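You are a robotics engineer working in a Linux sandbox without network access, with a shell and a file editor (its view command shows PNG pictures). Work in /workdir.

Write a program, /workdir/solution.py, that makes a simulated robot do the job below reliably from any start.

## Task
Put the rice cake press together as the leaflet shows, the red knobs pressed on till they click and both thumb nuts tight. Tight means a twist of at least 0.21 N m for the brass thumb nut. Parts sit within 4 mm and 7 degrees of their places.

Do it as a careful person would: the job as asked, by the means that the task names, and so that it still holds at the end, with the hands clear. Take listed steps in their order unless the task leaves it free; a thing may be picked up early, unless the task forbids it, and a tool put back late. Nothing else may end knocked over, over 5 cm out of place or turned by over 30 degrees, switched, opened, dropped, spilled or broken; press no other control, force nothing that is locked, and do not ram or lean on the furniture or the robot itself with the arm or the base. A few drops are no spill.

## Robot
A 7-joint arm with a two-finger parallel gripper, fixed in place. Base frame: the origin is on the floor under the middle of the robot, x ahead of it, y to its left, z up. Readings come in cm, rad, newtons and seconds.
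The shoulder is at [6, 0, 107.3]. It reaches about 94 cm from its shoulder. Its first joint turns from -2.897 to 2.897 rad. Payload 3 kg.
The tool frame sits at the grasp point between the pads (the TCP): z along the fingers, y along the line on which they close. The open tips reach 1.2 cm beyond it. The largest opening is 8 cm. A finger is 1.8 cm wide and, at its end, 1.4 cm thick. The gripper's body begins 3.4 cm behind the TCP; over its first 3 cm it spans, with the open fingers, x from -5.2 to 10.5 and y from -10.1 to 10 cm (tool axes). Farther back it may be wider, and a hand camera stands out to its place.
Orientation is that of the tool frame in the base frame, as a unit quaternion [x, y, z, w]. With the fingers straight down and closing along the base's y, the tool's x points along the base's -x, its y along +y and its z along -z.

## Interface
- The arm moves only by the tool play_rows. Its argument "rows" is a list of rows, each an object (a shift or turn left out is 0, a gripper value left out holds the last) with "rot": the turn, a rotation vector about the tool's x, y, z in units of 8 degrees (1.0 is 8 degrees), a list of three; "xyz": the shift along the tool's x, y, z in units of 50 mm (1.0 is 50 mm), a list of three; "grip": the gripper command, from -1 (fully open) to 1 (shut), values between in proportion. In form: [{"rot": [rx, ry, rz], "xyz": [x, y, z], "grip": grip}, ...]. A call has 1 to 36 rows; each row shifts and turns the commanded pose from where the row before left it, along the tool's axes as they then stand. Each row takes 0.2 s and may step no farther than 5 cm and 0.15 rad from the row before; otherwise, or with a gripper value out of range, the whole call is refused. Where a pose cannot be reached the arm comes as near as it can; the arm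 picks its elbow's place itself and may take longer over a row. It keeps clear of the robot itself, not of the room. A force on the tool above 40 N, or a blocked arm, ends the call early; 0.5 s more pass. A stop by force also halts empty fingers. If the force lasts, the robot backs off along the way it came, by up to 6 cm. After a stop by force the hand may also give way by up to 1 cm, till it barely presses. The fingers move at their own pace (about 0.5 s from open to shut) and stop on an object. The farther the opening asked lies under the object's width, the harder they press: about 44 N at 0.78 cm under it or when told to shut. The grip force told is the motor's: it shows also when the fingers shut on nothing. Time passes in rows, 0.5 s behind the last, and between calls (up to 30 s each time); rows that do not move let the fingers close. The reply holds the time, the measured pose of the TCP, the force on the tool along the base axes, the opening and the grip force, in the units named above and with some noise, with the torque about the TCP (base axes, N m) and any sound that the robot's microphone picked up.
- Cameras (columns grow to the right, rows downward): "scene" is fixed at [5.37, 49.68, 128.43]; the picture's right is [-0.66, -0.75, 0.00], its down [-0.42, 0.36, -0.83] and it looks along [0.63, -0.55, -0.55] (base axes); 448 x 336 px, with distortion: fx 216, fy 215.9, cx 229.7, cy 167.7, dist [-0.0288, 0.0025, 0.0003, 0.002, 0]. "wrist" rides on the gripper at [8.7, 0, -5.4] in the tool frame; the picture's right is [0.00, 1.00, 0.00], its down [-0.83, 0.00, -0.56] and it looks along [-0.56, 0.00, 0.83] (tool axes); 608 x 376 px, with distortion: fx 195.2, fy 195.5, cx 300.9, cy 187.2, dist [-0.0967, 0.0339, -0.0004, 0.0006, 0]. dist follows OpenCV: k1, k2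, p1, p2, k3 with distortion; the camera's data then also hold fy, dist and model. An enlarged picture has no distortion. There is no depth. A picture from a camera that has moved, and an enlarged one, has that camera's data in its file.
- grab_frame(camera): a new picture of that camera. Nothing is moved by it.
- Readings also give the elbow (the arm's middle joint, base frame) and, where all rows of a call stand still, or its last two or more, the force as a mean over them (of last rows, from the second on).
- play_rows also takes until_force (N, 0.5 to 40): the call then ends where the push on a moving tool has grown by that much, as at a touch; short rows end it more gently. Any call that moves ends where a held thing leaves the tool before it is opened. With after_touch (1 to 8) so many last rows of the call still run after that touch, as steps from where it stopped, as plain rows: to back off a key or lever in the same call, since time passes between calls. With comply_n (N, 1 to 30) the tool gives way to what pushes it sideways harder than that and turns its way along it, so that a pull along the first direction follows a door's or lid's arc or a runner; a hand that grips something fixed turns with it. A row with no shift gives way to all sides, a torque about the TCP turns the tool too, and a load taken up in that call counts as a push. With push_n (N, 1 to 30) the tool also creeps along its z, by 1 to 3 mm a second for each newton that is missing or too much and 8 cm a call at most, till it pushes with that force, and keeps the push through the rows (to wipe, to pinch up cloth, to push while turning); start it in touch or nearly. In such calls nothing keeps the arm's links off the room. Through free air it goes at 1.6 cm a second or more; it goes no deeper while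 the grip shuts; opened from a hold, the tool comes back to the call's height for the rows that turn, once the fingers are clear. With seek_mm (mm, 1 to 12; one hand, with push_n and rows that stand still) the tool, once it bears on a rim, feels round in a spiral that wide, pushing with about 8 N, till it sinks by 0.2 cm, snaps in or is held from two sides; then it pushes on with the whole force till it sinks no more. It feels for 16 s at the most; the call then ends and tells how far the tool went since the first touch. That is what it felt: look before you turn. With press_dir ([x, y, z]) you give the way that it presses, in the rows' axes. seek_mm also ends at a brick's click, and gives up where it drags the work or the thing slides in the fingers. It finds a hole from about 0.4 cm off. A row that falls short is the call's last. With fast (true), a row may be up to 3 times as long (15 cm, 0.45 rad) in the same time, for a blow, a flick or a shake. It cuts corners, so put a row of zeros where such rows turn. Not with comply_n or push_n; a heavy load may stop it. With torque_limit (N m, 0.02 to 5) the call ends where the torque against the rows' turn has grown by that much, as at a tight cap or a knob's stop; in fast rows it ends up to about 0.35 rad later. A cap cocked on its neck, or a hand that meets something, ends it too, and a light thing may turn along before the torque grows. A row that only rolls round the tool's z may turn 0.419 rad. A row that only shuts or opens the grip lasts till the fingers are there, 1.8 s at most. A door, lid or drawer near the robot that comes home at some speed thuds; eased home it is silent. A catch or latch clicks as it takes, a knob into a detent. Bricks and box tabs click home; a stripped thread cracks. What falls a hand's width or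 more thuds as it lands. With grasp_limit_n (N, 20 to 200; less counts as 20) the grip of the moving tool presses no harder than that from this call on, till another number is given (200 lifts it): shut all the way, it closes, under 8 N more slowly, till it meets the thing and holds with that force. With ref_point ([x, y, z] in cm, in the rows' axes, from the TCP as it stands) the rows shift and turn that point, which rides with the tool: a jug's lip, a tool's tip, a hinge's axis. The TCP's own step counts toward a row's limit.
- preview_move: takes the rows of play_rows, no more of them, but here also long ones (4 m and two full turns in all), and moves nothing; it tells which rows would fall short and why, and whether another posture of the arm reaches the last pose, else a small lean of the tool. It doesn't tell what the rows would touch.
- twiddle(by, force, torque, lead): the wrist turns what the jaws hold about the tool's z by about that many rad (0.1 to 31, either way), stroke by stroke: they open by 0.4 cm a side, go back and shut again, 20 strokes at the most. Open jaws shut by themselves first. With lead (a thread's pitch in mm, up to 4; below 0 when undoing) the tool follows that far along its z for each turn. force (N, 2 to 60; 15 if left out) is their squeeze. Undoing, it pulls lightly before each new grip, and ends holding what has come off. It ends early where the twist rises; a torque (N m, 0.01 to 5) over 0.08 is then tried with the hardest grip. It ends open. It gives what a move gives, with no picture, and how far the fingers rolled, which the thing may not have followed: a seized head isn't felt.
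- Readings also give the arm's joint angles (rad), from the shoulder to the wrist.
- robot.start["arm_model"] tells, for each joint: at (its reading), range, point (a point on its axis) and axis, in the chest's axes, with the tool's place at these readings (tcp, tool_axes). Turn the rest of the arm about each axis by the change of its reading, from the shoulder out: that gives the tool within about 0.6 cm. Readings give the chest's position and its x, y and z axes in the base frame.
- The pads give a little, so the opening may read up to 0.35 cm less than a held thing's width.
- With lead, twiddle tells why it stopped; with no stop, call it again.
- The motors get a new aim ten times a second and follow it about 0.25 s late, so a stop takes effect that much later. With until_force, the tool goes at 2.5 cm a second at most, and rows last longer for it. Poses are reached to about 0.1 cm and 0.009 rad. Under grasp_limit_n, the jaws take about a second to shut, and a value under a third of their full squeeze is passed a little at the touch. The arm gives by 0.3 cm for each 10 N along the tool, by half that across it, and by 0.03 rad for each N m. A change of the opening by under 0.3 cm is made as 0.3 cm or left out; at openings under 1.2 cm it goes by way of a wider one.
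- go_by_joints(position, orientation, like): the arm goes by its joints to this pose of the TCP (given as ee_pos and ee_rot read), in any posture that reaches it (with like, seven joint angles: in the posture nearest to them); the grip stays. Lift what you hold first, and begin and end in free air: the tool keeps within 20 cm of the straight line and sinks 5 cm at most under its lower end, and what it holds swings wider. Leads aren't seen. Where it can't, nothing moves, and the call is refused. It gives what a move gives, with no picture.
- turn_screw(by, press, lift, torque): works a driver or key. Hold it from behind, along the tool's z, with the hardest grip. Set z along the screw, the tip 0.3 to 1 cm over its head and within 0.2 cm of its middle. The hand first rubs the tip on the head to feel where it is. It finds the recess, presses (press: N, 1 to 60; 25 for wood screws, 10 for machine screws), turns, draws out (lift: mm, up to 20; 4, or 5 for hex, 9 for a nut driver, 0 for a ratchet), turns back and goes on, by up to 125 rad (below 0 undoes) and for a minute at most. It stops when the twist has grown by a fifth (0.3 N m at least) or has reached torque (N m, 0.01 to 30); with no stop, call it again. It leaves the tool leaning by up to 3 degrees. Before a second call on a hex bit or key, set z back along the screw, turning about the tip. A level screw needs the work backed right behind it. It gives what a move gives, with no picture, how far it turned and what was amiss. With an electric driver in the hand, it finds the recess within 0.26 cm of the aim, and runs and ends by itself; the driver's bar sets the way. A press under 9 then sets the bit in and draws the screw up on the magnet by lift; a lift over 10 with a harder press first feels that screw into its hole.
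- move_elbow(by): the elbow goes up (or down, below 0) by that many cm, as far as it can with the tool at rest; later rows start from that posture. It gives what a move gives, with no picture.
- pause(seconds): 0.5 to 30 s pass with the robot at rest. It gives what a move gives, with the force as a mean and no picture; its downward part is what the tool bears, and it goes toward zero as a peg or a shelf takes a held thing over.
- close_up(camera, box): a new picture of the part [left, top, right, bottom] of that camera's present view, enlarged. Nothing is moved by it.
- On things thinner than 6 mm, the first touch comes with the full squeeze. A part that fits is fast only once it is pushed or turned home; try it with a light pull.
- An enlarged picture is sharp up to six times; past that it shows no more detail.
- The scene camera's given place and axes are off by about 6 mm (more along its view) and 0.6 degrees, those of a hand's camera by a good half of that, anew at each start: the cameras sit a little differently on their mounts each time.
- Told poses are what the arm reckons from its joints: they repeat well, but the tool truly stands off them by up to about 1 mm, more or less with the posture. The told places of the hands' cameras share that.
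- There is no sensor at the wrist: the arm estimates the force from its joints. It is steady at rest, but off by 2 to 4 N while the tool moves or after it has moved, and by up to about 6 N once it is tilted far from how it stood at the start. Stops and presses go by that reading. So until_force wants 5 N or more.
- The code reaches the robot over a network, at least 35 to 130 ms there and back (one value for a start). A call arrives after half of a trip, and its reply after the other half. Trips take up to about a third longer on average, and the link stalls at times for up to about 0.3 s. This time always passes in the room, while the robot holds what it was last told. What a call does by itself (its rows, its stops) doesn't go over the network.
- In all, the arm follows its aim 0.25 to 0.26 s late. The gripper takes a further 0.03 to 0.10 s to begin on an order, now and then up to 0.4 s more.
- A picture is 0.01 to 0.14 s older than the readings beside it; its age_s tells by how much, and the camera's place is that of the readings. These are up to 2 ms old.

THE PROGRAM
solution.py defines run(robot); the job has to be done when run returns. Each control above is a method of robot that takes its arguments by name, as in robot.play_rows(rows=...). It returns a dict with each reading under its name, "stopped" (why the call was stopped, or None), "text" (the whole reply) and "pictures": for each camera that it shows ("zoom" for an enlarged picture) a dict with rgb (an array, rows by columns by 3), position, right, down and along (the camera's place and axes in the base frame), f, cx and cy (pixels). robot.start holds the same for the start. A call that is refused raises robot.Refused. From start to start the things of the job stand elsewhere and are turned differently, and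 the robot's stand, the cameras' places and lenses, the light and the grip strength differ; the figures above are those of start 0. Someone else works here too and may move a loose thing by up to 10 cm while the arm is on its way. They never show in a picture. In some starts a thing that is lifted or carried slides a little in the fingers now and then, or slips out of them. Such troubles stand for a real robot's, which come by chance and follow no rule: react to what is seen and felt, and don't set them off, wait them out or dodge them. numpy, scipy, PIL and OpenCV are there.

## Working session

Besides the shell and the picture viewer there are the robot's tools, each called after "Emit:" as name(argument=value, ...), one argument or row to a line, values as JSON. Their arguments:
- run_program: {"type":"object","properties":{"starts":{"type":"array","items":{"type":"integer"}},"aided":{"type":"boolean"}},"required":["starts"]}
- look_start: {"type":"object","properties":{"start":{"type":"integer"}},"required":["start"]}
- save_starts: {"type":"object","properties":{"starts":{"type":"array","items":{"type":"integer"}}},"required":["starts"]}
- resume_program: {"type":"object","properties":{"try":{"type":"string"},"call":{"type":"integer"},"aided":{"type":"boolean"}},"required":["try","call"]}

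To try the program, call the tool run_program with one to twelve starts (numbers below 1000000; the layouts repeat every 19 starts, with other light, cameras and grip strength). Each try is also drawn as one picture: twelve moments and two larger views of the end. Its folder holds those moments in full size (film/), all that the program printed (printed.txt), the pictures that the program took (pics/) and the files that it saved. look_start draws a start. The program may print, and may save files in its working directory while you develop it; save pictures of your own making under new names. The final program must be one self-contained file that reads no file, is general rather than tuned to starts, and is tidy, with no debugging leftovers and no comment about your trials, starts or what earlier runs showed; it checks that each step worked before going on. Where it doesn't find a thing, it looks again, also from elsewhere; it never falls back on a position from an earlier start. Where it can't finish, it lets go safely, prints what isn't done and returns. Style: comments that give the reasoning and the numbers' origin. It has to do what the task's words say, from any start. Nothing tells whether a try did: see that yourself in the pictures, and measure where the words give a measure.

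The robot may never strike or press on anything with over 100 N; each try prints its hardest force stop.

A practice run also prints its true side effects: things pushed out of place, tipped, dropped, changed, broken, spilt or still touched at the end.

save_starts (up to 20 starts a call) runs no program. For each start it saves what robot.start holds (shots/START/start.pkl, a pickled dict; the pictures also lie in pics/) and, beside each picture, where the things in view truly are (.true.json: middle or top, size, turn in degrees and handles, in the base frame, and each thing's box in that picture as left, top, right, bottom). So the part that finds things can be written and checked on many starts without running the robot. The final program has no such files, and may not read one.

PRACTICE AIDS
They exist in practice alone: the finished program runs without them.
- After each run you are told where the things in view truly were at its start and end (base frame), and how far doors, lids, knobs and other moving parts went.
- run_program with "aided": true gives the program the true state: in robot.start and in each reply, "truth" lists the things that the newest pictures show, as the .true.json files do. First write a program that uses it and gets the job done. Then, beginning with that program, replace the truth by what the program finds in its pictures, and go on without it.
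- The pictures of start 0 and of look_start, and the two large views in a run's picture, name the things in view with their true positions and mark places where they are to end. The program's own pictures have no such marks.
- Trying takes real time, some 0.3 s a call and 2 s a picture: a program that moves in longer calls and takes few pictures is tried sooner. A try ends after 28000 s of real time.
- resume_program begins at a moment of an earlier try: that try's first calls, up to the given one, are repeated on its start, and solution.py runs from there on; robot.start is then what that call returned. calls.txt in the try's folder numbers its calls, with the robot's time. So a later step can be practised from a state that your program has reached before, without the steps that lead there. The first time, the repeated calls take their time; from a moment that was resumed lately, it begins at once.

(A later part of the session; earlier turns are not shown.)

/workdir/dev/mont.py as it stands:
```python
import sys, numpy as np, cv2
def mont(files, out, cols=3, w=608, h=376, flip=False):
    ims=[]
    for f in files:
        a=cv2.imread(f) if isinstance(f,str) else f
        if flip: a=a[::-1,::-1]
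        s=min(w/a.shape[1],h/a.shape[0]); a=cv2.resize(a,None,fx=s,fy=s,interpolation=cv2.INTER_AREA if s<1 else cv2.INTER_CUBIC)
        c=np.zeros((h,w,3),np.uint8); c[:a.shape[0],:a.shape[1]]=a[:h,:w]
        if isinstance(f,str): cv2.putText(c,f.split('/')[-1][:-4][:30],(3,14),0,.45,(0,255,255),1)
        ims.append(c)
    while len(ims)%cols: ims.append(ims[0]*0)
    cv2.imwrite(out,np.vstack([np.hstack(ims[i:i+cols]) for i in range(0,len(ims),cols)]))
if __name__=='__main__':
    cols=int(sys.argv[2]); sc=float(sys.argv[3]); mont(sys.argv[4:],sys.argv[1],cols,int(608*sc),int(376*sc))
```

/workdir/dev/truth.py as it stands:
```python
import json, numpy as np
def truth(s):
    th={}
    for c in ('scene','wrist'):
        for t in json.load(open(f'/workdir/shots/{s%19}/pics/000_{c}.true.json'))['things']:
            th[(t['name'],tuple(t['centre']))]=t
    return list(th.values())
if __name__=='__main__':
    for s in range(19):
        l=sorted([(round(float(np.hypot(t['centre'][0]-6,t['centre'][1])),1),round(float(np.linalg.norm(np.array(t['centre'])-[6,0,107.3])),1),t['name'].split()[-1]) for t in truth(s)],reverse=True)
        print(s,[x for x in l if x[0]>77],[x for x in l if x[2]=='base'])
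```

```bash
cd /workdir; sed -n 331,520p src/80_job.py; cat dev/tail.py; cat dev/build.py
```

```text
        return depth() > 0.25

    def lower_home(self, seat):
        """Takes the part in the hand down its guide and lets go; a nut goes only as far as its thread."""
        arm, thing = self.arm, self.arm.load
        _, meets, home = STEPS[thing.kind]
        if all(self.thread(seat, level) for level in meets):
            # It goes down as far as the hand has room, and slides what is left.
            stops = [self.tool_at(seat, home + z) for z in np.arange(0.0, 4.0, 0.2)]
            stop = stops[int(np.argmax(self.room.without([thing]).gaps(stops, HAND) > 0.35))]
            self.slide(stop.place[2] + PLAY.get(thing.kind, 0.0) + 0.4)
            left = self.slide(stop.place[2] - 0.05)
            log("home", thing.kind, round(stop.place[2] - stops[0].place[2], 2), round(left, 2), arm.reply["force"])  #dbg
            if thing.kind == "knob":
                self.press()
            elif thing.kind not in SLABS and left > PLAY.get(thing.kind, 0.0) + 0.3:
                arm.push(8.0, 3, seek_mm=2.0)
                log("SOUGHT low", thing.kind, round(arm.pose.place[2] - stop.place[2], 2))  #dbg
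        self.hands.let_go()

    def press(self):
        """Presses on the knob, harder step by step, until it clicks."""
        arm = self.arm
        for force in (10.0, 15.0, 20.0, 25.0, 30.0):
            if "snap" not in arm.heard:
                arm.push(force, 8)
                log("press", force, arm.pose.place[2], arm.reply["force"])  #dbg
        arm.push(2.0, 5)
        if "snap" not in arm.heard:         # the push ends at 30 N; the arm stops by itself at 40
            arm.lower(arm.pose.place[2] - 1.3, 0.05, 34.0)
            arm.push(2.0, 5)

    def find_on_guide(self, thing, seat):
        """Looks for a part on its seat and above it, up to where it was let go; returns its pose or None."""
        arm, kind = self.arm, thing.kind
        highest = max(thing.pose.place[2] - seat.place[2], 0.0) + 0.6
        if flat_distance(arm.pose.place, seat.place) > 1.5 or arm.pose.place[2] > thing.pose.place[2] + height_of(kind) + 3.0:
            over = seat.shifted((highest + height_of(kind) - TIPS[kind]) * UP)
            arm.travel(self.seat_grasp(thing, over), rest=2, opening=gape(kind))
        view, seat = self.eye.between(), standing(seat.place, wrap(seat.yaw, arm.pose.yaw - 90, 180) if kind in SLABS else arm.pose.yaw)
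        fits = [fit_upright(view, SEATED.get(kind, kind), seat.shifted(z * UP), -0.4, 0.9) for z in np.arange(0.0, highest, 1.2)]
        pose, support = max(fits, key=lambda found: found[1])
        log("after", kind, (seat.inv() * pose).place, round(support, 2), (seat.inv() * pose).turn.as_rotvec(degrees=True)[1].round(1))  #dbg
        return pose if support > 0.3 else None

    def seat_grasp(self, thing, pose):
        """A grasp on a part that is at this pose on its guide."""
        for tilt in tilts_for(thing.kind):
            tool, mark = best_pose(self.room.without([thing]), thing.kind, pose, hold_for(thing.kind, tilt), twist(self.arm.pose))
            if mark > 0:
                return tool
        raise Trouble(f"the hand has no room at the seat of the {thing.kind}")

    def bring_home(self, thing, seat):
        """Works a part down its guide, with a new grip each time, until it is seen on its seat."""
        arm, kind = self.arm, thing.kind
        for _ in range(4):
            if arm.load is not None:
                self.lower_home(seat)
            pose = self.find_on_guide(thing, seat)
            if pose is None:
                self.begun = None
                self.scout.lose(thing)
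                raise Trouble(f"the {kind} is not seen on its seat")
            # The job allows 4 mm; the camera tells a height to 1.5 mm.
            if pose.place[2] - seat.place[2] < 0.25 + PLAY.get(kind, 0.0) and (kind != "knob" or "snap" in arm.heard):
                thing.pose, self.begun = seat, None
                return
            log("REGRIP", kind)  #dbg
            thing.pose = pose
            if kind == "tube" and pose.place[2] < lowest(kind, seat).place[2]:
                pose = lowest(kind, seat, again=True)
            self.hands.close_on(thing, self.seat_grasp(thing, standing(pose.place, pose.yaw)))
            arm.rise(0.3, 0.1)
        raise Trouble(f"the {kind} sticks on its way down")

    def twist_of(self, tool):
        """The twist that the nut between the jaws withstands.

        The reading drifts with the joints' angles, so the same turn is made with open jaws first.
        """
        arm = self.arm
        readings = []
        for opening in (gape("nut"), 0.0):
            arm.move(tool, rest=1)
            arm.grip(opening)
            for turn in (0.06, 0.12, 0.18, 0.24):
                arm.move(tool.nudged(np.append(np.zeros(5), turn)), rest=2)
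                readings.append(arm.reply["moment"][2])
        arm.grip(gape("nut"))
        log("twist", readings)  #dbg
        return max(np.subtract(readings[4:], readings[:4]))

    def screw(self, nut):
        """Turns down the nut, which is on its thread, until it is seen on the bar and felt to be tight."""
        arm = self.arm
        for _ in range(8):
            tool = standing(nut.pose.place, arm.pose.yaw) * hold_for("nut", 0).inv()
            if flat_distance(arm.pose.place, tool.place) > 0.5 or arm.pose.place[2] > tool.place[2] + 1.5:
                tool = best_pose(self.room.without([nut]), "nut", nut.pose, hold_for("nut", 0))[0]
                arm.travel(tool.shifted(3.0 * UP), rest=2, opening=gape("nut"))
            pose = self.find_on_guide(nut, nut.pose)
            if pose is None:
                raise Trouble("the nut is not seen on its post")
            height = pose.place[2] - nut.pose.place[2]
            tool = tool.shifted(max(height, 0.0) * UP)
            arm.settle(tool, within=0.05)
            if height < 0.15 and arm.stalled and self.twist_of(tool) > TIGHT:
                return
            arm.twiddle(by=31.0, force=15.0, torque=0.3, lead=LEAD)
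        raise Trouble("the nut does not get tight")

    # ------------------------------------------------------------ the whole of it

    def begin(self, thing):
        """Takes up a part as begun if it is upright over the seat that is due, and low enough to be guided."""
        kind, x = self.due
        if (thing.kind == kind and flat_distance(thing.pose.place, self.seat(kind, x).place) < 0.8
                and thing.pose.axis(2)[2] > 0.95 and thing.pose.place[2] < TABLE + STEPS[kind][1][0] - 0.1):
            self.begun, thing.fitted, thing.fallen = thing, True, False
        return thing is self.begun

    def free_hand(self):
        """Gets the hand out and empty."""
        arm, thing = self.arm, self.arm.load
        if thing is None:
            arm.grip(min(arm.opening + 1.0, 8.0))
        else:
            thing.pose = arm.pose * arm.hold
            if self.begin(thing):           # pulling it back up could jam it
                self.hands.let_go()
            elif not arm.holding():
                self.scout.lose(thing)
                arm.load = None
        arm.back_out()
        if arm.load is not None:
            self.hands.set_aside(self.room_for(thing.kind))

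    def insist(self, action):
        """Does something; after each trouble anew, with an empty hand and a new look over the table."""
        for attempt in range(8):
            try:
                if attempt:
                    self.free_hand()
                    if self.scout.explored:
                        self.scout.survey()
                return action()
            except (Trouble, self.robot.Refused) as trouble:
                print(f"{trouble}; trying again")
                log("TROUBLE", trouble, self.arm.pose.place, self.arm.opening)  #dbg
                last = trouble
        raise Trouble(last)

    def fit_part(self, kind, x):
        """Gets a part of this kind onto the seat at `x` along the base."""
        seat = self.seat(kind, x)
        if self.begun is None and not any(map(self.begin, self.room.loose(kind))):
            self.tidy()
            self.fetch_early()
            self.fetch(kind, x)
            seat, self.arm.heard = self.aim(kind, x), ""
            if not self.thread(seat, STEPS[kind][1][0]):
                raise Trouble(f"the {kind} did not go on")
            self.begun, self.arm.load.fitted = self.arm.load, True
        thing = self.begun
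        self.bring_home(thing, seat)
        return thing

    def step(self, kind, x):
        self.due = kind, x
        thing = self.insist(lambda: self.fit_part(kind, x))
        if kind == "nut":
            self.insist(lambda: self.screw(thing))
        self.arm.back_out(max(height_of(kind) - TIPS[kind] + 0.8, 2.0))


# ================================================================ development only
import pickle, time, os, sys, traceback, json
np.set_printoptions(suppress=True, linewidth=250, precision=2)
DEV = dict(calls=0, t=0.0, n=0, f=None)

def log(*a):
    if DEV['f'] is None: DEV['f'] = open('log.txt', 'w')
    print('%4d %5.0f' % (DEV['calls'], DEV['t']), *a, file=DEV['f'], flush=True)

def log_reply(r):
    DEV['t'] = r['t']
    extra = {k: v for k, v in r.items() if k not in ('stopped', 'text', 't', 'ee_pos', 'ee_rot', 'force', 'moment', 'grip_width', 'finger_force', 'joint angles', 'elbow', "joints allow a turn about the tool's z of", 'chest position', 'chest axes', 'pictures', 'arm_model', 'truth', 'mean force')}
    extra = {k: v for k, v in extra.items() if 'times; it has' not in k and not k.startswith('stopped in') and k != 'stops so far'}
    if r['stopped'] or extra: log('   !', (r['stopped'] or '')[:70], r['ee_pos'], r['force'], r['grip_width'], extra)

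def tilt_of(p): return float(np.degrees(np.arcsin(p.axis(2) @ heading(p.yaw))))

def slim(v):
    w = View.__new__(View); w.__dict__.update(v.__dict__); w.image = np.clip(v.image * 80, 0, 255).astype(np.uint8); return w.__dict__ | dict(camera=(v.camera.place, v.camera.turn.as_quat()), tool=(v.tool.place, v.tool.turn.as_quat()))

def keep(tag, views):
    os.makedirs('views', exist_ok=True)
    pickle.dump([slim(v) for v in views], open('views/%04d_%s.pkl' % (DEV['calls'], tag.replace(' ', '_')), 'wb'))

_find_fallen = find_fallen
def find_fallen(views, kind, floor, others):
    out = _find_fallen(views, kind, floor, others); ims = []; os.makedirs('fits', exist_ok=True)
    for v in views:
        im = (v.image * np.array([160, 120, 76]) * .85).clip(0, 255).astype(np.uint8)[..., ::-1].copy()
        for p in Trace(v, 'fallen ' + kind, out[0]).pixels: cv2.circle(im, (int(round(p[0])), int(round(p[1]))), 1, (255, 0, 255), -1)
        ims.append(cv2.resize(im, (400, 248), interpolation=cv2.INTER_AREA))
    cv2.imwrite('fits/%04d_inspect_%s_%d.jpg' % (DEV['calls'], kind.replace(' ', ''), floor.place[2] - TABLE), np.hstack(ims))
    return out

_fit = fit
def fit(views, kind, pose, free, *a, **k):
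    out = _fit(views, kind, pose, free, *a, **k)
    if len(a) < 2 and 'reaches' not in k:
        os.makedirs('fits', exist_ok=True); v = views[0]
        im = (v.image * np.array([160, 120, 76]) * .85).clip(0, 255).astype(np.uint8)[..., ::-1].copy()
        for p in Trace(v, kind, out[0]).pixels: cv2.circle(im, (int(round(p[0])), int(round(p[1]))), 1, (255, 0, 255), -1)
        name = 'fits/%04d_%s_%s' % (DEV['calls'], sys._getframe(1).f_code.co_name, kind.replace(' ', ''))
        cv2.imwrite(name + '.jpg', im)
        pickle.dump((slim(v), kind, (pose.place, pose.turn.as_quat()), (out[0].place, out[0].turn.as_quat()), out[1]), open(name + '.pkl', 'wb'))
    return out

class Counted:
    def __init__(s, r): s.r = r; s.start = r.start; s.Refused = r.Refused
    def __getattr__(s, name):
        f = getattr(s.r, name)
        def g(**k):
            DEV['calls'] += 1
            return f(**k)
        return g

def P(p): return None if p is None else (p.place, p.turn.as_quat())
def UN(p): return None if p is None else Pose(p[0], Rotation.from_quat(p[1]))
def save(job, name):
    r = job.room; os.makedirs('state', exist_ok=True)
    pickle.dump(dict(calls=DEV['calls'], things=[{**t.__dict__, 'pose': P(t.pose)} for t in r.things], leaflets=[(P(p), w) for p, w in [r.leaflet] * (r.leaflet is not None)], clutter=r.clutter, table=r.table,
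                     mount=P(job.eye.mount), wood=job.eye.wood, lens=job.eye.lens, bench=P(job.scout.bench)), open('state/%s.pkl' % name, 'wb'))
    log('=====', name)

def load(robot, path):
    d = pickle.load(open(path, 'rb')); DEV['calls'] = d['calls']
    robot.start = dict(robot.start, pictures=dict(wrist=d['lens']))
    job = Job(robot); r = job.room
    for t in d['things']:
        th = Thing(t['kind'], None); th.__dict__.update(t); th.pose = UN(t['pose']); r.things.append(th)
    r.leaflet = [(UN(p), w) for p, w in d['leaflets']][0]; r.clutter = d['clutter']; r.table = d['table']
    job.eye.mount = UN(d['mount']); job.eye.wood = d['wood']; job.scout.bench = UN(d['bench']); job.scout.base = [t for t in r.things if t.kind == 'base'][0]
    job.scout.explored = True; job.scout.surveys = 1
    return job

def run(robot):
    robot = Counted(robot); t0 = time.time()
    names = [(k, i, x) for k in STEPS for i, x in enumerate(STEPS[k][0])]
    try:
        if RESUME:
            job = load(robot, RESUME); first = os.path.basename(RESUME)[:-4]
            names = names[[k.replace(' ', '') + str(i) for k, i, x in names].index(first):]
        else:
            job = Job(robot); job.insist(job.scout.explore)
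        for k, i, x in names:
            save(job, k.replace(' ', '') + str(i))
            if UNTIL == k.replace(' ', '') + str(i): break
            job.step(k, x)
        else:
            log('DONE'); job.arm.rise(8.0, 3.0)
    except Exception as e:
        log(traceback.format_exc()); print('FAILED', repr(e))
    log('real', round(time.time() - t0), 'cpu', round(time.process_time()))
import glob, sys, re
args = dict(a.split('=') for a in sys.argv[1:] if '=' in a)
src = ''.join(open(f).read() for f in sorted(glob.glob('/workdir/src/*.py')))
if 'final' in sys.argv:
    src = ''.join(l for l in src.splitlines(True) if not l.rstrip().endswith('#dbg'))
else:
    src += open('/workdir/dev/tail.py').read() + '\nRESUME = %r\nUNTIL = %r\nKINDS = %r\n' % (args.get('resume') and '/workdir/runs/%s/state/%s.pkl' % tuple(args['resume'].split(':')), args.get('until'), args.get('kinds'))
    if 'exp' in args: src += open('/workdir/dev/%s.py' % args['exp']).read()
open('/workdir/solution.py', 'w').write(src); compile(src, 'solution.py', 'exec')
```

```bash
cd /workdir; cat src/45_find.py src/47_fallen.py
```

```text
# ---------------------------------------------------------------- finding things

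def slab_guesses(plan, kind):
    """Poses at which a flat part may lie in a plan taken at about the height of its top."""
    length, width = SLABS[kind][:2]
    if kind == "top bar":
        return top_bar_guesses(plan)
    if kind == "plate":
        mask = plan.closed(plan.coloured("green"), 0.6)
    elif kind == "press bar":
        mask = plan.opened(plan.closed(plan.brassy(), 0.3), 0.6)
    else:
        mask = plan.opened(plan.neutral(), 2.5)
    return [standing(at_height(middle, TABLE), yaw) for middle, yaw, a, b, area in plan.patches(mask)
            if abs(a - length) < 5 and abs(b - width) < 0.4 * width and area > 0.6 * length * width]


def top_bar_guesses(plan):
    """Its wood is much like the table's, so it is known by two dark holes with a redder strip between."""
    bright = plan.around(plan.bright, 0, 0.25)
    dark = 1 - bright / (cv2.erode(bright, plan.kernel(0.7, 0.9)) + 0.02)
    red = np.clip(plan.hue(RED), -0.2, 0.3)
    guesses = []
    for (a, _), (b, _) in itertools.combinations(plan.peaks(dark * (plan.around(plan.wood(), 0.7, 0.9) > 0.5), 0.5, 1.0), 2):
        if abs(flat_distance(a, b) - 2 * POST_X[1]) < 0.7:
            left, strip, right = (plan.sample(red, np.linspace(a, b, 30) + y * heading(bearing(b - a) + 90)) for y in (-2.2, 0, 2.2))
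            contrast = np.percentile(strip - np.minimum(left, right), 20)
            if contrast > 0.025:
                guesses.append(standing(at_height((a + b) / 2, TABLE), bearing(b - a)))
    return guesses


def best_fit(views, kind, guesses, least):
    """The pose of a flat part, from the guess that its edges bear out best, or None."""
    fits = [fit([view for view in views if view.holds(guess.place)], kind, guess, (0, 1, 5),
                shifts_in(guess.axis(0), guess.axis(1), 1.5, 0.25), 0.25, (0.5, 0.25, 0.12)) for guess in guesses]
    pose, support = max(fits, key=lambda found: found[1], default=(None, 0.0))
    log("slab", kind, [round(f[1], 2) for f in fits])  #dbg
    return pose if support > least else None


def find_table(plan):
    """The outline of the wooden top, which the things on it may cut into several patches."""
    outlines = cv2.findContours(plan.opened(plan.wood(), 2.0), cv2.RETR_EXTERNAL, cv2.CHAIN_APPROX_SIMPLE)[0]
    large = [outline for outline in outlines if cv2.contourArea(outline) * plan.step ** 2 > 150]
    return (plan.corner[:2] + cv2.convexHull(np.vstack(large))[:, 0] * plan.step).astype(np.float32)


def depth_in(outline, place):
    return cv2.pointPolygonTest(outline, (float(place[0]), float(place[1])), True)


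def find_leaflet(plan, base, table):
    """The foot of the white sheet that stands on the table, as a pose with y toward its back, and its width."""
    on_base = (np.abs(base.inv().apply(plan.points)[..., :2]) < np.array(SLABS["base"][:2]) / 2 + 0.7).all(-1)
    on_table = cv2.fillConvexPoly(np.zeros(on_base.shape, np.uint8), ((table - plan.corner[:2]) / plan.step).astype(np.int32), 1)
    printed = plan.seen & ~plan.wood() & ~on_base & (on_table > 0) & (plan.around(plan.neutral(), 0, 4.0) > 0.2)
    paper = plan.opened(ndimage.binary_fill_holes(printed), 2.6)
    outline = max(cv2.findContours(paper, cv2.RETR_EXTERNAL, cv2.CHAIN_APPROX_NONE)[0], key=cv2.contourArea, default=None)
    if outline is None or cv2.contourArea(outline) * plan.step ** 2 < 100:
        return None
    points = np.array([plan.point(*cell) for cell in outline[:, 0]])
    # The foot is the straight stretch of the outline that lies foremost.
    backs = [heading(base.yaw + 90 + turn) for turn in np.arange(-50, 50, 0.5)]
    back = max(backs, key=lambda back: (points @ back < (points @ back).min() + 0.5).sum())
    foot = points[points @ back < (points @ back).min() + 0.7]
    along = foot @ np.cross(back, UP)
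    # Rounding the mask took 1 cm off each end; what is short of the sheet's 41 cm may lie on either side.
    width = np.ptp(along) + 2.0
    middle = (foot[along.argmin()] + foot[along.argmax()]) / 2
    middle += back * (np.median(foot @ back) - middle @ back)
    return standing(at_height(middle, TABLE), bearing(back) - 90), max(width, 82.0 - width)


def find_clutter(plan):
    """Points on the outline of large red things, such as the tape dispenser, which is under 8 cm high."""
    outlines = cv2.findContours(plan.opened(plan.hue(RED) > 0.35, 0.8), cv2.RETR_EXTERNAL, cv2.CHAIN_APPROX_NONE)[0]
    return np.array([at_height(plan.point(*cell), TABLE + z) for outline in outlines for cell in outline[::8, 0]
                     for z in (2.0, 5.0, 8.0) if cv2.contourArea(outline) * plan.step ** 2 > 25]).reshape(-1, 3)


def ring_score(plan):
    # The wall mirrors the table; only the rim shows, as a thin pale circle round a dark floor.
    white = plan.image @ WHITE
    rim = cv2.morphologyEx(white, cv2.MORPH_TOPHAT, plan.kernel(0, 0.35))
    circle = plan.around(np.clip(rim / 0.12, 0, 1), 2.3 - 0.1, 2.3 + 0.1)
    return circle * (plan.around(white, 0, 1.7) < 0.2)


def tamper_score(plan):
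    white = plan.neutral() & (plan.bright > 0.8)
    inside, outside = plan.around(white, 0.6, 2.0), plan.around(white, 2.5, 3.1)
    return (inside - outside) * (plan.around(plan.bright, 0.6, 2.0) > 1.15 * plan.around(plan.bright, 2.5, 3.1))


def tube_score(plan):
    # The mouth is a pale ring round a dark bore.
    pale = np.clip(plan.image @ WHITE / 0.25, 0, 1) * (plan.hue(GREEN) < 0.45)
    bore = plan.around(plan.bright, 0, 0.3) / (plan.around(plan.bright, 0.55, 0.75) + 0.02)
    steel = plan.around(plan.brassy(), 0.55, 1.0) < 0.4
    return (plan.around(pale, 0.55, 0.75) - 0.7 * plan.around(pale, 1.1, 1.5)) * (bore < 0.5) * steel


def knob_score(plan):
    red = plan.coloured("red")
    return plan.around(red, 0, 1.1) - 2 * plan.around(red, 1.9, 2.5) - plan.around(plan.neutral(), 1.9, 2.5) / 2


def nut_score(plan):
    brass = plan.brassy()
    return plan.around(brass, 0.6, 1.4) - 2 * plan.around(brass, 2.0, 2.5)


# round parts: how many there are, their score, and the height of what it looks for
ROUND = {"ring": (4, ring_score, 2.4), "tamper": (4, tamper_score, 1.3), "tube": (2, tube_score, 10.5),
         "knob": (4, knob_score, 1.0), "nut": (2, nut_score, 1.2)}


def find_round(view, kind, foot, middle, half, possible):
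    """The upright round parts of a kind that a view shows at `possible` places, as (place, score)."""
    _, score, height = ROUND[kind]
    above = view.place[2] - foot - height
    step = float(np.clip(above / view.focal[0], 0.06, 0.13))
    plan = Plan([view], middle, foot + height, half, step)
    whole = plan.around(plan.seen, 0, 2.5 if kind in ("ring", "tamper") else 1.5) > 0.97
    for place, value in plan.peaks(score(plan) * whole, 0.4, 2.0):
        if possible(place):
            # Colours alone mislead: a nut that mirrors a lamp looks like a tube's mouth, but for its edges.
            place = at_height(place, foot)
            pose, support = fit([view], kind, standing(place), (0, 1), shifts_in(X, Y, 0.5, 0.1), 0.1, (0.2, 0.1))
            if support + 0.4 * value > 0.84:
                yield (place if kind in ("ring", "tube") else pose.place), support


# ---------------------------------------------------------------- parts that have fallen

def turned_outline(kind, eye):
    """The edges of a round part that show from any side: outlines, and sharp corners that face the eye."""
    section = np.array(SECTIONS[kind])
    runs = np.roll(section, -1, axis=0) - section
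    normals = runs[:, ::-1] * [1, -1] / np.linalg.norm(runs, axis=1, keepdims=True)
    edges = []
    for (radius, z), before, after, run in zip(section, np.roll(normals, 1, axis=0), normals, runs):
        if radius > 0 and before[0] * after[1] > before[1] * after[0]:
            circle = rim(radius, z)
            sight = eye - circle[:, 0]
            sight = np.stack([(sight * circle[:, 2]).sum(1), sight[:, 2]], 1)
            first, second = sight @ before > 0, sight @ after > 0
            edges.append(circle[(first != second) | (first & (before @ after < 0.5))])
        if after[0] > 0.99:
            edges.append(flanks(radius, z + 0.1, z + run[1] - 0.1, eye))
    edges = np.vstack(edges)
    # Each line of sight is followed for 6 cm through a map of the section, with cells of 0.2 mm.
    solid = cv2.erode(cv2.fillPoly(np.zeros((600, 150), np.uint8), [(50 * section + [0, 25]).astype(np.int32)], 1), np.ones((5, 5)))
    sight = eye - edges[:, 0]
    rays = edges[:, :1] + np.arange(0.1, 6.0, 0.1)[:, None] * (sight / np.linalg.norm(sight, axis=1, keepdims=True))[:, None]
    cells = np.stack([np.hypot(rays[..., 0], rays[..., 1]), rays[..., 2] + 0.5], -1) * 50
    return edges[~sample(solid, cells).any(1)]


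def box_outline(kind, eye):
    """The edges of a flat part that show from any side."""
    *size, holes = SLABS[kind]
    half, middle, axes = np.array(size) / 2, size[2] / 2 * UP, np.eye(3)
    edges = []
    for (along, i, j), a, b in itertools.product(((0, 1, 2), (1, 2, 0), (2, 0, 1)), (-1, 1), (-1, 1)):
        if a * (eye - middle)[i] > half[i] or b * (eye - middle)[j] > half[j]:
            centre, run = middle + half * (a * axes[i] + b * axes[j]), half * axes[along]
            edges.append(straight(centre - run, centre + run, a * axes[i] + b * axes[j], spacing=0.6 if along == 0 else 0.25))
    return np.vstack(edges + [rim(radius, size[2] * (eye[2] > 0), x=x) for x, radius in holes])


def edge_ways(image):
    """The edges in a picture, as vectors at twice their angle, so that light-to-dark and dark-to-light add up."""
    image = cv2.GaussianBlur(image, (0, 0), 0.8)
    dx, dy = (np.atleast_3d(cv2.Sobel(image, cv2.CV_32F, *order, scale=1 / 8)) for order in ((1, 0), (0, 1)))
    xx, yy, xy = ((a * b).sum(2, keepdims=True) for a, b in ((dx, dx), (dy, dy), (dx, dy)))
    return np.dstack([xx - yy, 2 * xy]) / (xx + yy + 0.06 ** 2)         # soft shadows change by less than 0.06 a pixel


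def edge_field(view, kind, grain):
    """The edges on and round all that has a part's colour, blurred by 2 mm."""
    colour = cv2.GaussianBlur(view.coloured(COLOURS[kind]).astype(np.float32), (0, 0), 0.08 / grain)
    near = np.clip(4 * cv2.GaussianBlur(colour, (0, 0), 0.13 / grain), 0.2, 1.0)[..., None]
    ways = edge_ways(view.image) * near
    if kind == "nut":                       # its knurls would drown its outline
        ways = 0.2 * ways + edge_ways(colour)
    return cv2.GaussianBlur(ways, (0, 0), 0.22 / grain)


def ways_to_lie(kind, yaw):
    """Turns of a part so close together that its far end moves by about 8 mm from one to the next."""
    if kind in SLABS:
        angles = itertools.product(yaw + np.arange(-6, 7, 2), np.arange(-28, 29, 4), (-20, 0, 20, 90))
        return Rotation.from_euler("ZYX", list(angles), degrees=True)
    step = min(np.degrees(0.8 / np.linalg.norm(SHELLS[kind] - height_of(kind) / 2 * UP, axis=1).max()), 20.0)
    leans = [lean for lean in np.linspace(0, 180, 2 * int(90 / step) + 1) if lean < 91 or kind not in REVERSIBLE]
    angles = [(around, lean) for lean in leans
              for around in np.linspace(0, 360, 1 + int(360 * np.sin(np.radians(lean)) / step), endpoint=False)]
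    return Rotation.from_euler("ZY", angles, degrees=True)


def hole_shown(views, knob):
    """How well the views agree that a knob has its dark hole at its foot; its outline is alike either way up."""
    rings = np.array([rim(radius, 0.0)[:, 0] for radius in (0.1, 0.2, 0.6, 0.7)])
    agree = 0.0
    for view, (end, hollow) in itertools.product(views, ((knob, 1), (turned_over("knob", knob), -1))):
        sight = end.place - view.place
        red = view.colours(end.apply(rings))[..., 0]
        agree += hollow * max(sight @ end.axis(2) / np.linalg.norm(sight), 0.0) ** 2 * (0.8 - red[:2].mean() / red[2:].mean())
    return agree


def find_fallen(views, kind, floor, others):
    """The pose of a part that lies anyhow within 3 cm of the pose `floor` and up to 4 cm over it, and its support.

    A bar lies about along the floor's x. The `others` of its kind are passed over.
    """
    fields = [edge_field(view, kind, view.grain(floor.place)) for view in views]
    ticks = np.arange(-3.0, 3.1, 0.4)
    shifts = np.array(list(itertools.product(ticks, ticks, np.arange(-2.0, 2.1, 0.5))), np.float32)
    tries = []
    for turn in ways_to_lie(kind, floor.yaw):
        pose = Pose(floor.place, turn)
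        pose = pose.shifted(at_height(floor.place - middle_of(kind, pose), 2.0 - turn.apply(SHELLS[kind])[:, 2].min()))
        score = np.zeros(len(shifts))
        for view, field in zip(views, fields):
            trace = Trace(view, "fallen " + kind, pose)
            some = slice(None, None, len(trace.points) // 50 + 1)
            points, pixels, (x, y) = pose.apply(trace.points[some])[:, None], trace.pixels[some], trace.across[some].T
            if len(points) > 10:
                slopes = (view.project(points + np.eye(3)) - view.project(points - np.eye(3))).astype(np.float32) / 2
                found = sample(field, pixels[:, None].astype(np.float32) + shifts @ slopes)
                score += ((x * x - y * y) @ found[..., 0] + 2 * x * y @ found[..., 1]) / len(points)
        for other in others:
            apart = np.linalg.norm(middle_of(kind, pose) + shifts - middle_of(kind, other.pose), axis=1)
            score[apart < 0.7 * width_of(kind)] = 0
        tries.append((score.max(), pose.shifted(shifts[score.argmax()])))

    def refined(pose):
        pose, support = fit(views, "fallen " + kind, pose, range(6 if kind in SLABS else 5), reaches=(0.45, 0.3, 0.15, 0.1, 0.1))
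        return pose, support * all(np.linalg.norm(middle_of(kind, pose) - middle_of(kind, other.pose)) > 1.0 for other in others)

    fits = [refined(pose) for _, pose in sorted(tries, key=lambda found: -found[0])[:12]]
    if kind not in SLABS:                   # most parts land as they stood, and steel shows little of its wall then
        fits += [refined(fit(views, kind, floor.shifted(z * UP), (0, 1), shifts_in(X, Y, 3.0, 0.15), 0.15, (0.3, 0.15))[0])
                 for z in (0.0, SLABS["holder"][2])]
    for _ in range(2):                      # a glint may have been taken for an edge; so the fit is also begun beside it
        pose, support = max(fits, key=lambda found: found[1])
        fits += [refined(pose.shifted(by)) for by in 0.5 * np.vstack([np.eye(3), -np.eye(3)])]
    pose, support = max(fits, key=lambda found: found[1])
    if kind in REVERSIBLE:
        return pose if pose.axis(2)[2] > 0 else turned_over(kind, pose), support
    return max((pose, support), refined(turned_over(kind, pose)),
               key=lambda found: found[1] + (hole_shown(views, found[0]) / 2 if kind == "knob" else 0.0))


def strips(plan, field, kind):
    """The places and yaws at which a bar covers more of a field than lies beside it, with their scores."""
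    length, width = SLABS[kind][:2]
    ticks = np.arange(-int(length / 2 / plan.step) - 5, int(length / 2 / plan.step) + 6) * plan.step
    cells = np.stack([*np.meshgrid(ticks, ticks), np.zeros((len(ticks),) * 2)], -1)
    scores = []
    for yaw in range(0, 180, 3):
        along, across = np.abs(cells @ heading(yaw)) - length / 2, np.abs(cells @ heading(yaw + 90)) - width / 2
        on, beside = (along < 0) & (across < 0), (along < 0) & (np.abs(across - 1.0) < 0.7)
        scores.append(cv2.filter2D(field.astype(np.float32), -1, (on / on.sum() - beside / beside.sum()).astype(np.float32)))
    for place, score in plan.peaks(np.max(scores, axis=0), 0.2, 8.0):
        yield standing(at_height(place, TABLE), 3 * np.argmax([plan.sample(each, [place]) for each in scores])), score


def suspects(room, views, kind):
    """Poses on the table near which something of a part's colour lies that is none of the known things,
    each with a score of up to 1."""
    found = []
    for view in views:
        plan = Plan([view], view.place, TABLE + 1.5, 45.0, 0.25 if kind in SLABS else 0.15)

        def cells(points):
            """Where points show in the plan."""
            sight = points - view.place
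            hits = view.place + sight * (plan.corner[2] - view.place[2]) / sight[:, 2:]
            return np.rint((hits - plan.corner)[:, :2] / plan.step).astype(np.int32)

        free = cv2.fillConvexPoly(np.zeros(plan.seen.shape, np.uint8), cells(np.insert(room.table, 2, TABLE, axis=1)), 1)
        if room.leaflet is not None:
            cv2.fillConvexPoly(free, cv2.convexHull(cells(room.leaflet_edges())), 0)
        known = [thing.points() for thing in room.things if COLOURS[thing.kind] == COLOURS[kind]]
        for cell in cells(np.vstack([room.clutter, *known])):
            cv2.circle(free, cell.tolist(), 1, 0, -1)
        field = plan.coloured(COLOURS[kind]) * cv2.erode(free, plan.kernel(0, 0.9)) * plan.seen
        if kind in SLABS:
            sights = strips(plan, field, kind)
        else:
            # How far the part reaches from its middle, and the area (cm2) that it shows at least when it lies in the open
            radius, area = {"ring": (2.7, 3.0), "tamper": (3.5, 10.0), "tube": (5.0, 10.0)}.get(kind, (1.5, 3.0))
            field = field if kind == "ring" else plan.opened(field, 0.2)
            shown = plan.around(field, 0, radius) * np.pi * radius ** 2 / area
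            sights = [(standing(at_height(place, TABLE)), min(score, 1.0)) for place, score in plan.peaks(shown, 0.2, radius + 1)]
        # Of several sights of one thing, the fullest and steepest places it best.
        found += [(pose, score - flat_distance(pose.place, view.place) / 200) for pose, score in sights
                  if room.leaflet_gap(pose.place) > 0 and flat_distance(pose.place, SHOULDER) < 95]
    kept = []
    for pose, score in sorted(found, key=lambda sight: -sight[1]):
        if all(flat_distance(pose.place, other.place) > 3.5 for other, _ in kept):
            kept.append((pose, score))
    return kept
```

```bash
cd /workdir; cat dev/e4.py; cat dev/sim.py; cat dev/dl.py; ls runs | tail -30; cat runs/041*/log.txt | tail -30
```

```text
def run(robot):
    robot = Counted(robot); job = load(robot, RESUME); arm, room, scout = job.arm, job.room, job.scout
    pts = cKDTree(room.points())
    for tilt in (-40, -48, -56, -64, -72, 22, 28, 34, 42, 50):
        best = None
        for x, y in itertools.product(range(-50, 51, 3), range(-21, 28, 3)):
            p = scout.bench.apply([x, y, 0])
            for tw in ((0, 20, -20) if tilt < 0 else (180, 160)):
                t = Pose(at_height(p, TABLE + 3), hand_down(azimuth(p) + tw, tilt))
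                if not at_ease(t) or span(t) > 68: continue
                c = t.apply(corners_of(HAND + finger_boxes(2.0)))
                if min(depth_in(room.table, q) for q in c[c[:, 2] < TABLE + 4]) < 3: continue
                g = min(room.gaps([t], HAND + finger_boxes(2.0), arm=False)[0], pts.query(t.place - 20 * t.axis(2))[0] - 11)
                if best is None or g > best[0]: best = g, t
        if best is None or best[0] < 2: log('none', tilt, best and best[0]); continue
        t = best[1]; low = t.apply(corners_of(HAND + finger_boxes(2.0)))[:, 2].min() - TABLE; t = t.shifted(-low * UP)
        arm.travel(t.shifted(1.0 * UP), rest=2, opening=2.0)
        left = arm.lower(t.place[2] - 3.0, 0.05, 6.0)
        log('TILT', tilt, round(arm.pose.tilt, 1), 'model h', round(t.place[2] - TABLE, 2), 'true h', round(arm.pose.place[2] - TABLE, 2), 'tips', round(tips_under(tilt), 2), np.array(arm.reply['joint angles']))
        arm.rise(5.0)
from lib import *
import lib
OUT=[]
def lg(*a):
    if a[0] in ('EARLY','ASIDE for'): OUT.append(a[0].split()[0]+':'+str(a[1]))
    if a[0]=='travel': FL.append(a[-1])
lib.log=lg; lib.log_reply=lambda r:None; FL=[]
def mkjob(st):
    job=Job.__new__(Job); r=job.room=Room()
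    for t in st['things']:
        th=Thing(t['kind'],None); th.__dict__.update(t); th.pose=UN(t['pose']); r.things.append(th)
    r.leaflet=(UN(st['leaflets'][0][0]),st['leaflets'][0][1]); r.clutter=st['clutter']; r.table=st['table']
    arm=job.arm=Arm.__new__(Arm); arm.room=r; arm.load=None; arm.opening=8; arm.pose=Pose(at_height(UN(st['bench']).place,105),hand_down(azimuth(UN(st['bench']).place)+45)); arm.heard=''
    def travel(goal,rest=0,opening=None):
        arm.route(goal,arm.opening); arm.pose=goal
    arm.travel=travel; arm.lower=lambda *a,**k:0; arm.grip=lambda o:setattr(arm,'opening',o)
    arm.rise=lambda by,step=1:setattr(arm,'pose',arm.pose.shifted(by*UP))
    sc=job.scout=Scout(None,arm,None,r); sc.bench=UN(st['bench']); sc.base=r.things[0]
    h=job.hands=Hands(arm,None,sc); h.check_hold=lambda:None
    def take(thing,choose):
        g=choose(); thing.pose=standing(thing.pose.place,g.yaw); arm.pose=g; arm.load=thing; arm.hold=g.inv()*thing.pose; arm.opening=width_of(thing.kind)
        if abs(g.tilt)>20 or span(g)>70.5 or not at_ease(g): OUT.append('(%s t%d s%.1f tw%d h%.1f o%.1f)'%(thing.kind,round(g.tilt),span(g),twist(g),g.place[2]-tips_under(g.tilt)-73,flat_distance(g.place,thing.pose.place)))
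        arm.rise(2)
    h.take=take
    return job
def sim(st):
    job=mkjob(st); arm=job.arm
    for k in STEPS:
        for x in STEPS[k][0]:
            try:
                job.fetch_early(); job.fetch(k,x)
                tool,mark=best_pose(job.room.without([arm.load]),k,lowest(k,job.seat(k,x)),arm.hold,twist(arm.pose))
                if mark<.1: OUT.append('[seat %s %.2f]'%(k,mark))
                if tool is None: raise Trouble('seat out of reach')
                arm.load.pose=job.seat(k,x); arm.load.fitted=True; arm.load=None; arm.pose=tool.shifted(3*UP)
            except Trouble as e:
                OUT.append('FAIL %s %s: %s %s'%(k,x,e,[(t.pose.place[:2].round(1),round(flat_distance(t.pose.place,SHOULDER),1)) for t in job.room.loose(k)])); return job
    return job
if __name__=='__main__':
    for s in map(int,sys.argv[1:]):
        t0=time.time(); sim(pickle.load(open(f'/workdir/states/{s}.pkl','rb'))); print(s,' '.join(OUT),'%ds'%(time.time()-t0),flush=True); OUT.clear()
exec(open('/workdir/dev/lib.py').read())
NAME={'wooden top bar':'top bar','white tamper':'tamper','steel mould ring':'ring','guide tube':'tube','red knob':'knob','green mould plate':'plate','yellow press bar':'press bar','brass thumb nut':'nut'}
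def cases(kind=None):
    out=[]
    for f in sorted(glob.glob('/workdir/runs/034_start*/truth.pkl')):
        run=f.split('/')[-2]; b,a,n=pickle.load(open(f,'rb'))
        for i,t in enumerate(n):
            if (kind is None or NAME[t['name']]==kind) and glob.glob(f'/workdir/runs/{run}/views/*close{i:02d}.pkl'): out.append((run,i,t))
    return out
def room_of(st):
    r=Room(); r.table=st['table']; r.clutter=st['clutter']; r.leaflet=[(UN(p),w) for p,w in st['leaflets']][0]
    for t in st['things']:
        th=Thing(t['kind'],None); th.__dict__.update(t); th.pose=UN(t['pose']); r.things.append(th)
    return r
log=lambda *a: None
034_start1
034_start12
034_start13
034_start14
034_start2
034_start3
034_start4
034_start5
034_start6
034_start8
035_start12
035_start13
036_start12
036_start13
037_start13
038_start13
039_start12
040_start0
040_start11
040_start14
040_start15
040_start16
040_start17
040_start18
040_start2
040_start4
040_start5
040_start6
040_start9
041_start17
  22    36 travel [ 56.44 -35.14  75.53] 20 -40 floor 90.5 q [ 0.79  0.53 -0.68  1.88  0.59  1.    0.78]
  24    48    ! stopped in row 26: the force on the tool changed by as much as was ask [56.53, -35.25, 74.52] [-0.1, 1.1, -0.9] 2.01 {}
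  24    48 TILT -40 -39.9 model h 1.53 true h 1.52 tips 1.5 [-0.18  1.24 -0.6   1.1   0.34  1.6  -0.47]
  25    49 none -48 1.1318798065185547
  25    49 none -56 0.620694637298584
  25    49 none -64 0.0
  25    49 none -72 -0.6336135808226775
  25    49 travel [56.79 34.12 75.47] 180 22 floor 90.5 q [-0.16  1.14 -0.62  1.16  0.31  1.64 -0.48]
  28    68    ! stopped in row 23: the force on the tool changed by as much as was ask [56.54, 34.11, 74.47] [-0.2, 2.6, -1.9] 2.01 {}
  28    68 TILT 22 22.1 model h 1.47 true h 1.47 tips 1.45 [ 0.43  0.89  0.2   1.56 -0.18  1.09 -3.04]
  29    70 travel [53.8  34.4  75.72] 160 28 floor 77.2 q [ 0.41  0.8   0.22  1.59 -0.17  1.16 -3.04]
  31    80    ! stopped in row 34: the force on the tool changed by as much as was ask [53.78, 34.35, 74.51] [1.6, 1.5, -0.1] 2.01 {}
  31    80 TILT 28 28.2 model h 1.72 true h 1.51 tips 1.48 [ 0.39  0.89  0.22  1.58 -0.04  1.16 -2.82]
  32    82 travel [53.8  34.4  76.92] 180 34 floor 78.4 q [ 0.38  0.79  0.24  1.62 -0.03  1.22 -2.81]
  35    96    ! stopped in row 17: the force on the tool changed by as much as was ask [53.89, 34.43, 74.52] [0.9, 0.5, -1.5] 2.01 {}
  35    96 TILT 34 33.9 model h 2.92 true h 1.52 tips 1.5 [ 0.43  0.98  0.25  1.41 -0.21  1.37 -3.03]
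  36    98 none 42 0.8740017414093018
  36    98 none 50 0.5830901861190796
```

```bash
cd /workdir; ls runs/041_start17 runs/041_start17/film; cat runs/041_start17/calls.txt | tail -22 | cut -c1-150; cat dev/lib.py; cat dev/lg.sh; ls states
```

```text
runs/041_start17:
calls.txt
film
film.png
log.txt
pics
printed.txt
solution.py

runs/041_start17/film:
00_0s.png
01_6s.png
02_11s.png
03_26s.png
04_33s.png
05_42s.png
06_48s.png
07_59s.png
08_68s.png
09_92s.png
10_98s.png
11_98s.png
15 26.2 s play_rows
16 26.4 s close_up
17 29.0 s play_rows
18 29.2 s close_up
19 33.3 s play_rows
20 33.4 s close_up
21 35.8 s play_rows
22 36.0 s close_up
23 41.9 s play_rows
24 47.8 s play_rows
25 49.4 s play_rows
26 59.2 s play_rows
27 63.2 s play_rows
28 68.4 s play_rows
29 70.0 s play_rows
30 72.8 s play_rows
31 80.2 s play_rows
32 81.8 s play_rows
33 84.5 s play_rows
34 92.4 s play_rows
35 96.5 s play_rows
36 98.1 s play_rows
import glob, pickle, sys, os, json, time
sys.path.insert(0,'/workdir/dev')
from truth import truth
from mont import mont
log=lambda *a: print(*a)
for f in sorted(glob.glob('/workdir/src/*.py')): exec(compile(open(f).read(),f,'exec'),globals())
np.set_printoptions(suppress=True,linewidth=200,precision=3)
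S=[0,1,3,4,5,7,8,9,11,14,15,18]
M0=Pose([8.66,0,-5.37],Rotation.from_matrix(np.array([[0,1,0],[-.827,0,-.5622],[-.5622,0,.827]]).T))
def survey(s): return pickle.load(open(f'/workdir/runs/010_start{s}/survey.pkl','rb'))
def frame(s):
    g=[t for t in truth(s) if 'green' in t['name']][0]; c=np.array(g['centre']); y=g['yaw']+90
    if heading(y)@c<0: y+=180
    return c,wrap(y)
def show(img): return (img*np.array([160,120,76])).clip(0,255).astype(np.uint8)[...,::-1].copy()
def mkview(p,r,mount,wood):
    t=told_pose(p)*M0.inv()
    if r is not None: t=Pose(r['ee_pos'],t.turn)
    return View(p,t*mount,wood,t)
def overlay(v,kind,pose,k=1):
    im=show(v.image); im=cv2.resize(im,None,fx=k,fy=k,interpolation=cv2.INTER_CUBIC); t=Trace(v,kind,pose)
    for p in t.pixels: cv2.circle(im,tuple(np.round((p+.5)*k-.5).astype(int).tolist()),1,(255,0,255),-1)
    return im
def unslim(d):
    v=View.__new__(View); v.__dict__.update(d); v.image=d['image'].astype(np.float32)/80
    v.camera=Pose(d['camera'][0],Rotation.from_quat(d['camera'][1])); v.tool=Pose(d['tool'][0],Rotation.from_quat(d['tool'][1])); return v
def views(run,tag,i=0): return [unslim(d) for d in pickle.load(open(sorted(glob.glob(f'/workdir/runs/{run}/views/*{tag}*.pkl'))[i],'rb'))]
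def UN(p): return Pose(p[0],Rotation.from_quat(p[1]))
def state(run,name='plate0'): return pickle.load(open(f'/workdir/runs/{run}/state/{name}.pkl','rb'))
def loadfit(f):
    v,kind,p0,p1,s=pickle.load(open(f,'rb')); return unslim(v),kind,UN(p0),UN(p1),s
#!/bin/bash
d=$(ls -d /workdir/runs/$1* | tail -1)
grep -v -E "travel|seen |settled|^  File|^    .*[~^]|^$" $d/log.txt | cut -c1-${2:-220}
0.pkl
1.pkl
10.pkl
11.pkl
12.pkl
13.pkl
14.pkl
15.pkl
16.pkl
17.pkl
18.pkl
2.pkl
3.pkl
4.pkl
5.pkl
6.pkl
7.pkl
8.pkl
9.pkl
```

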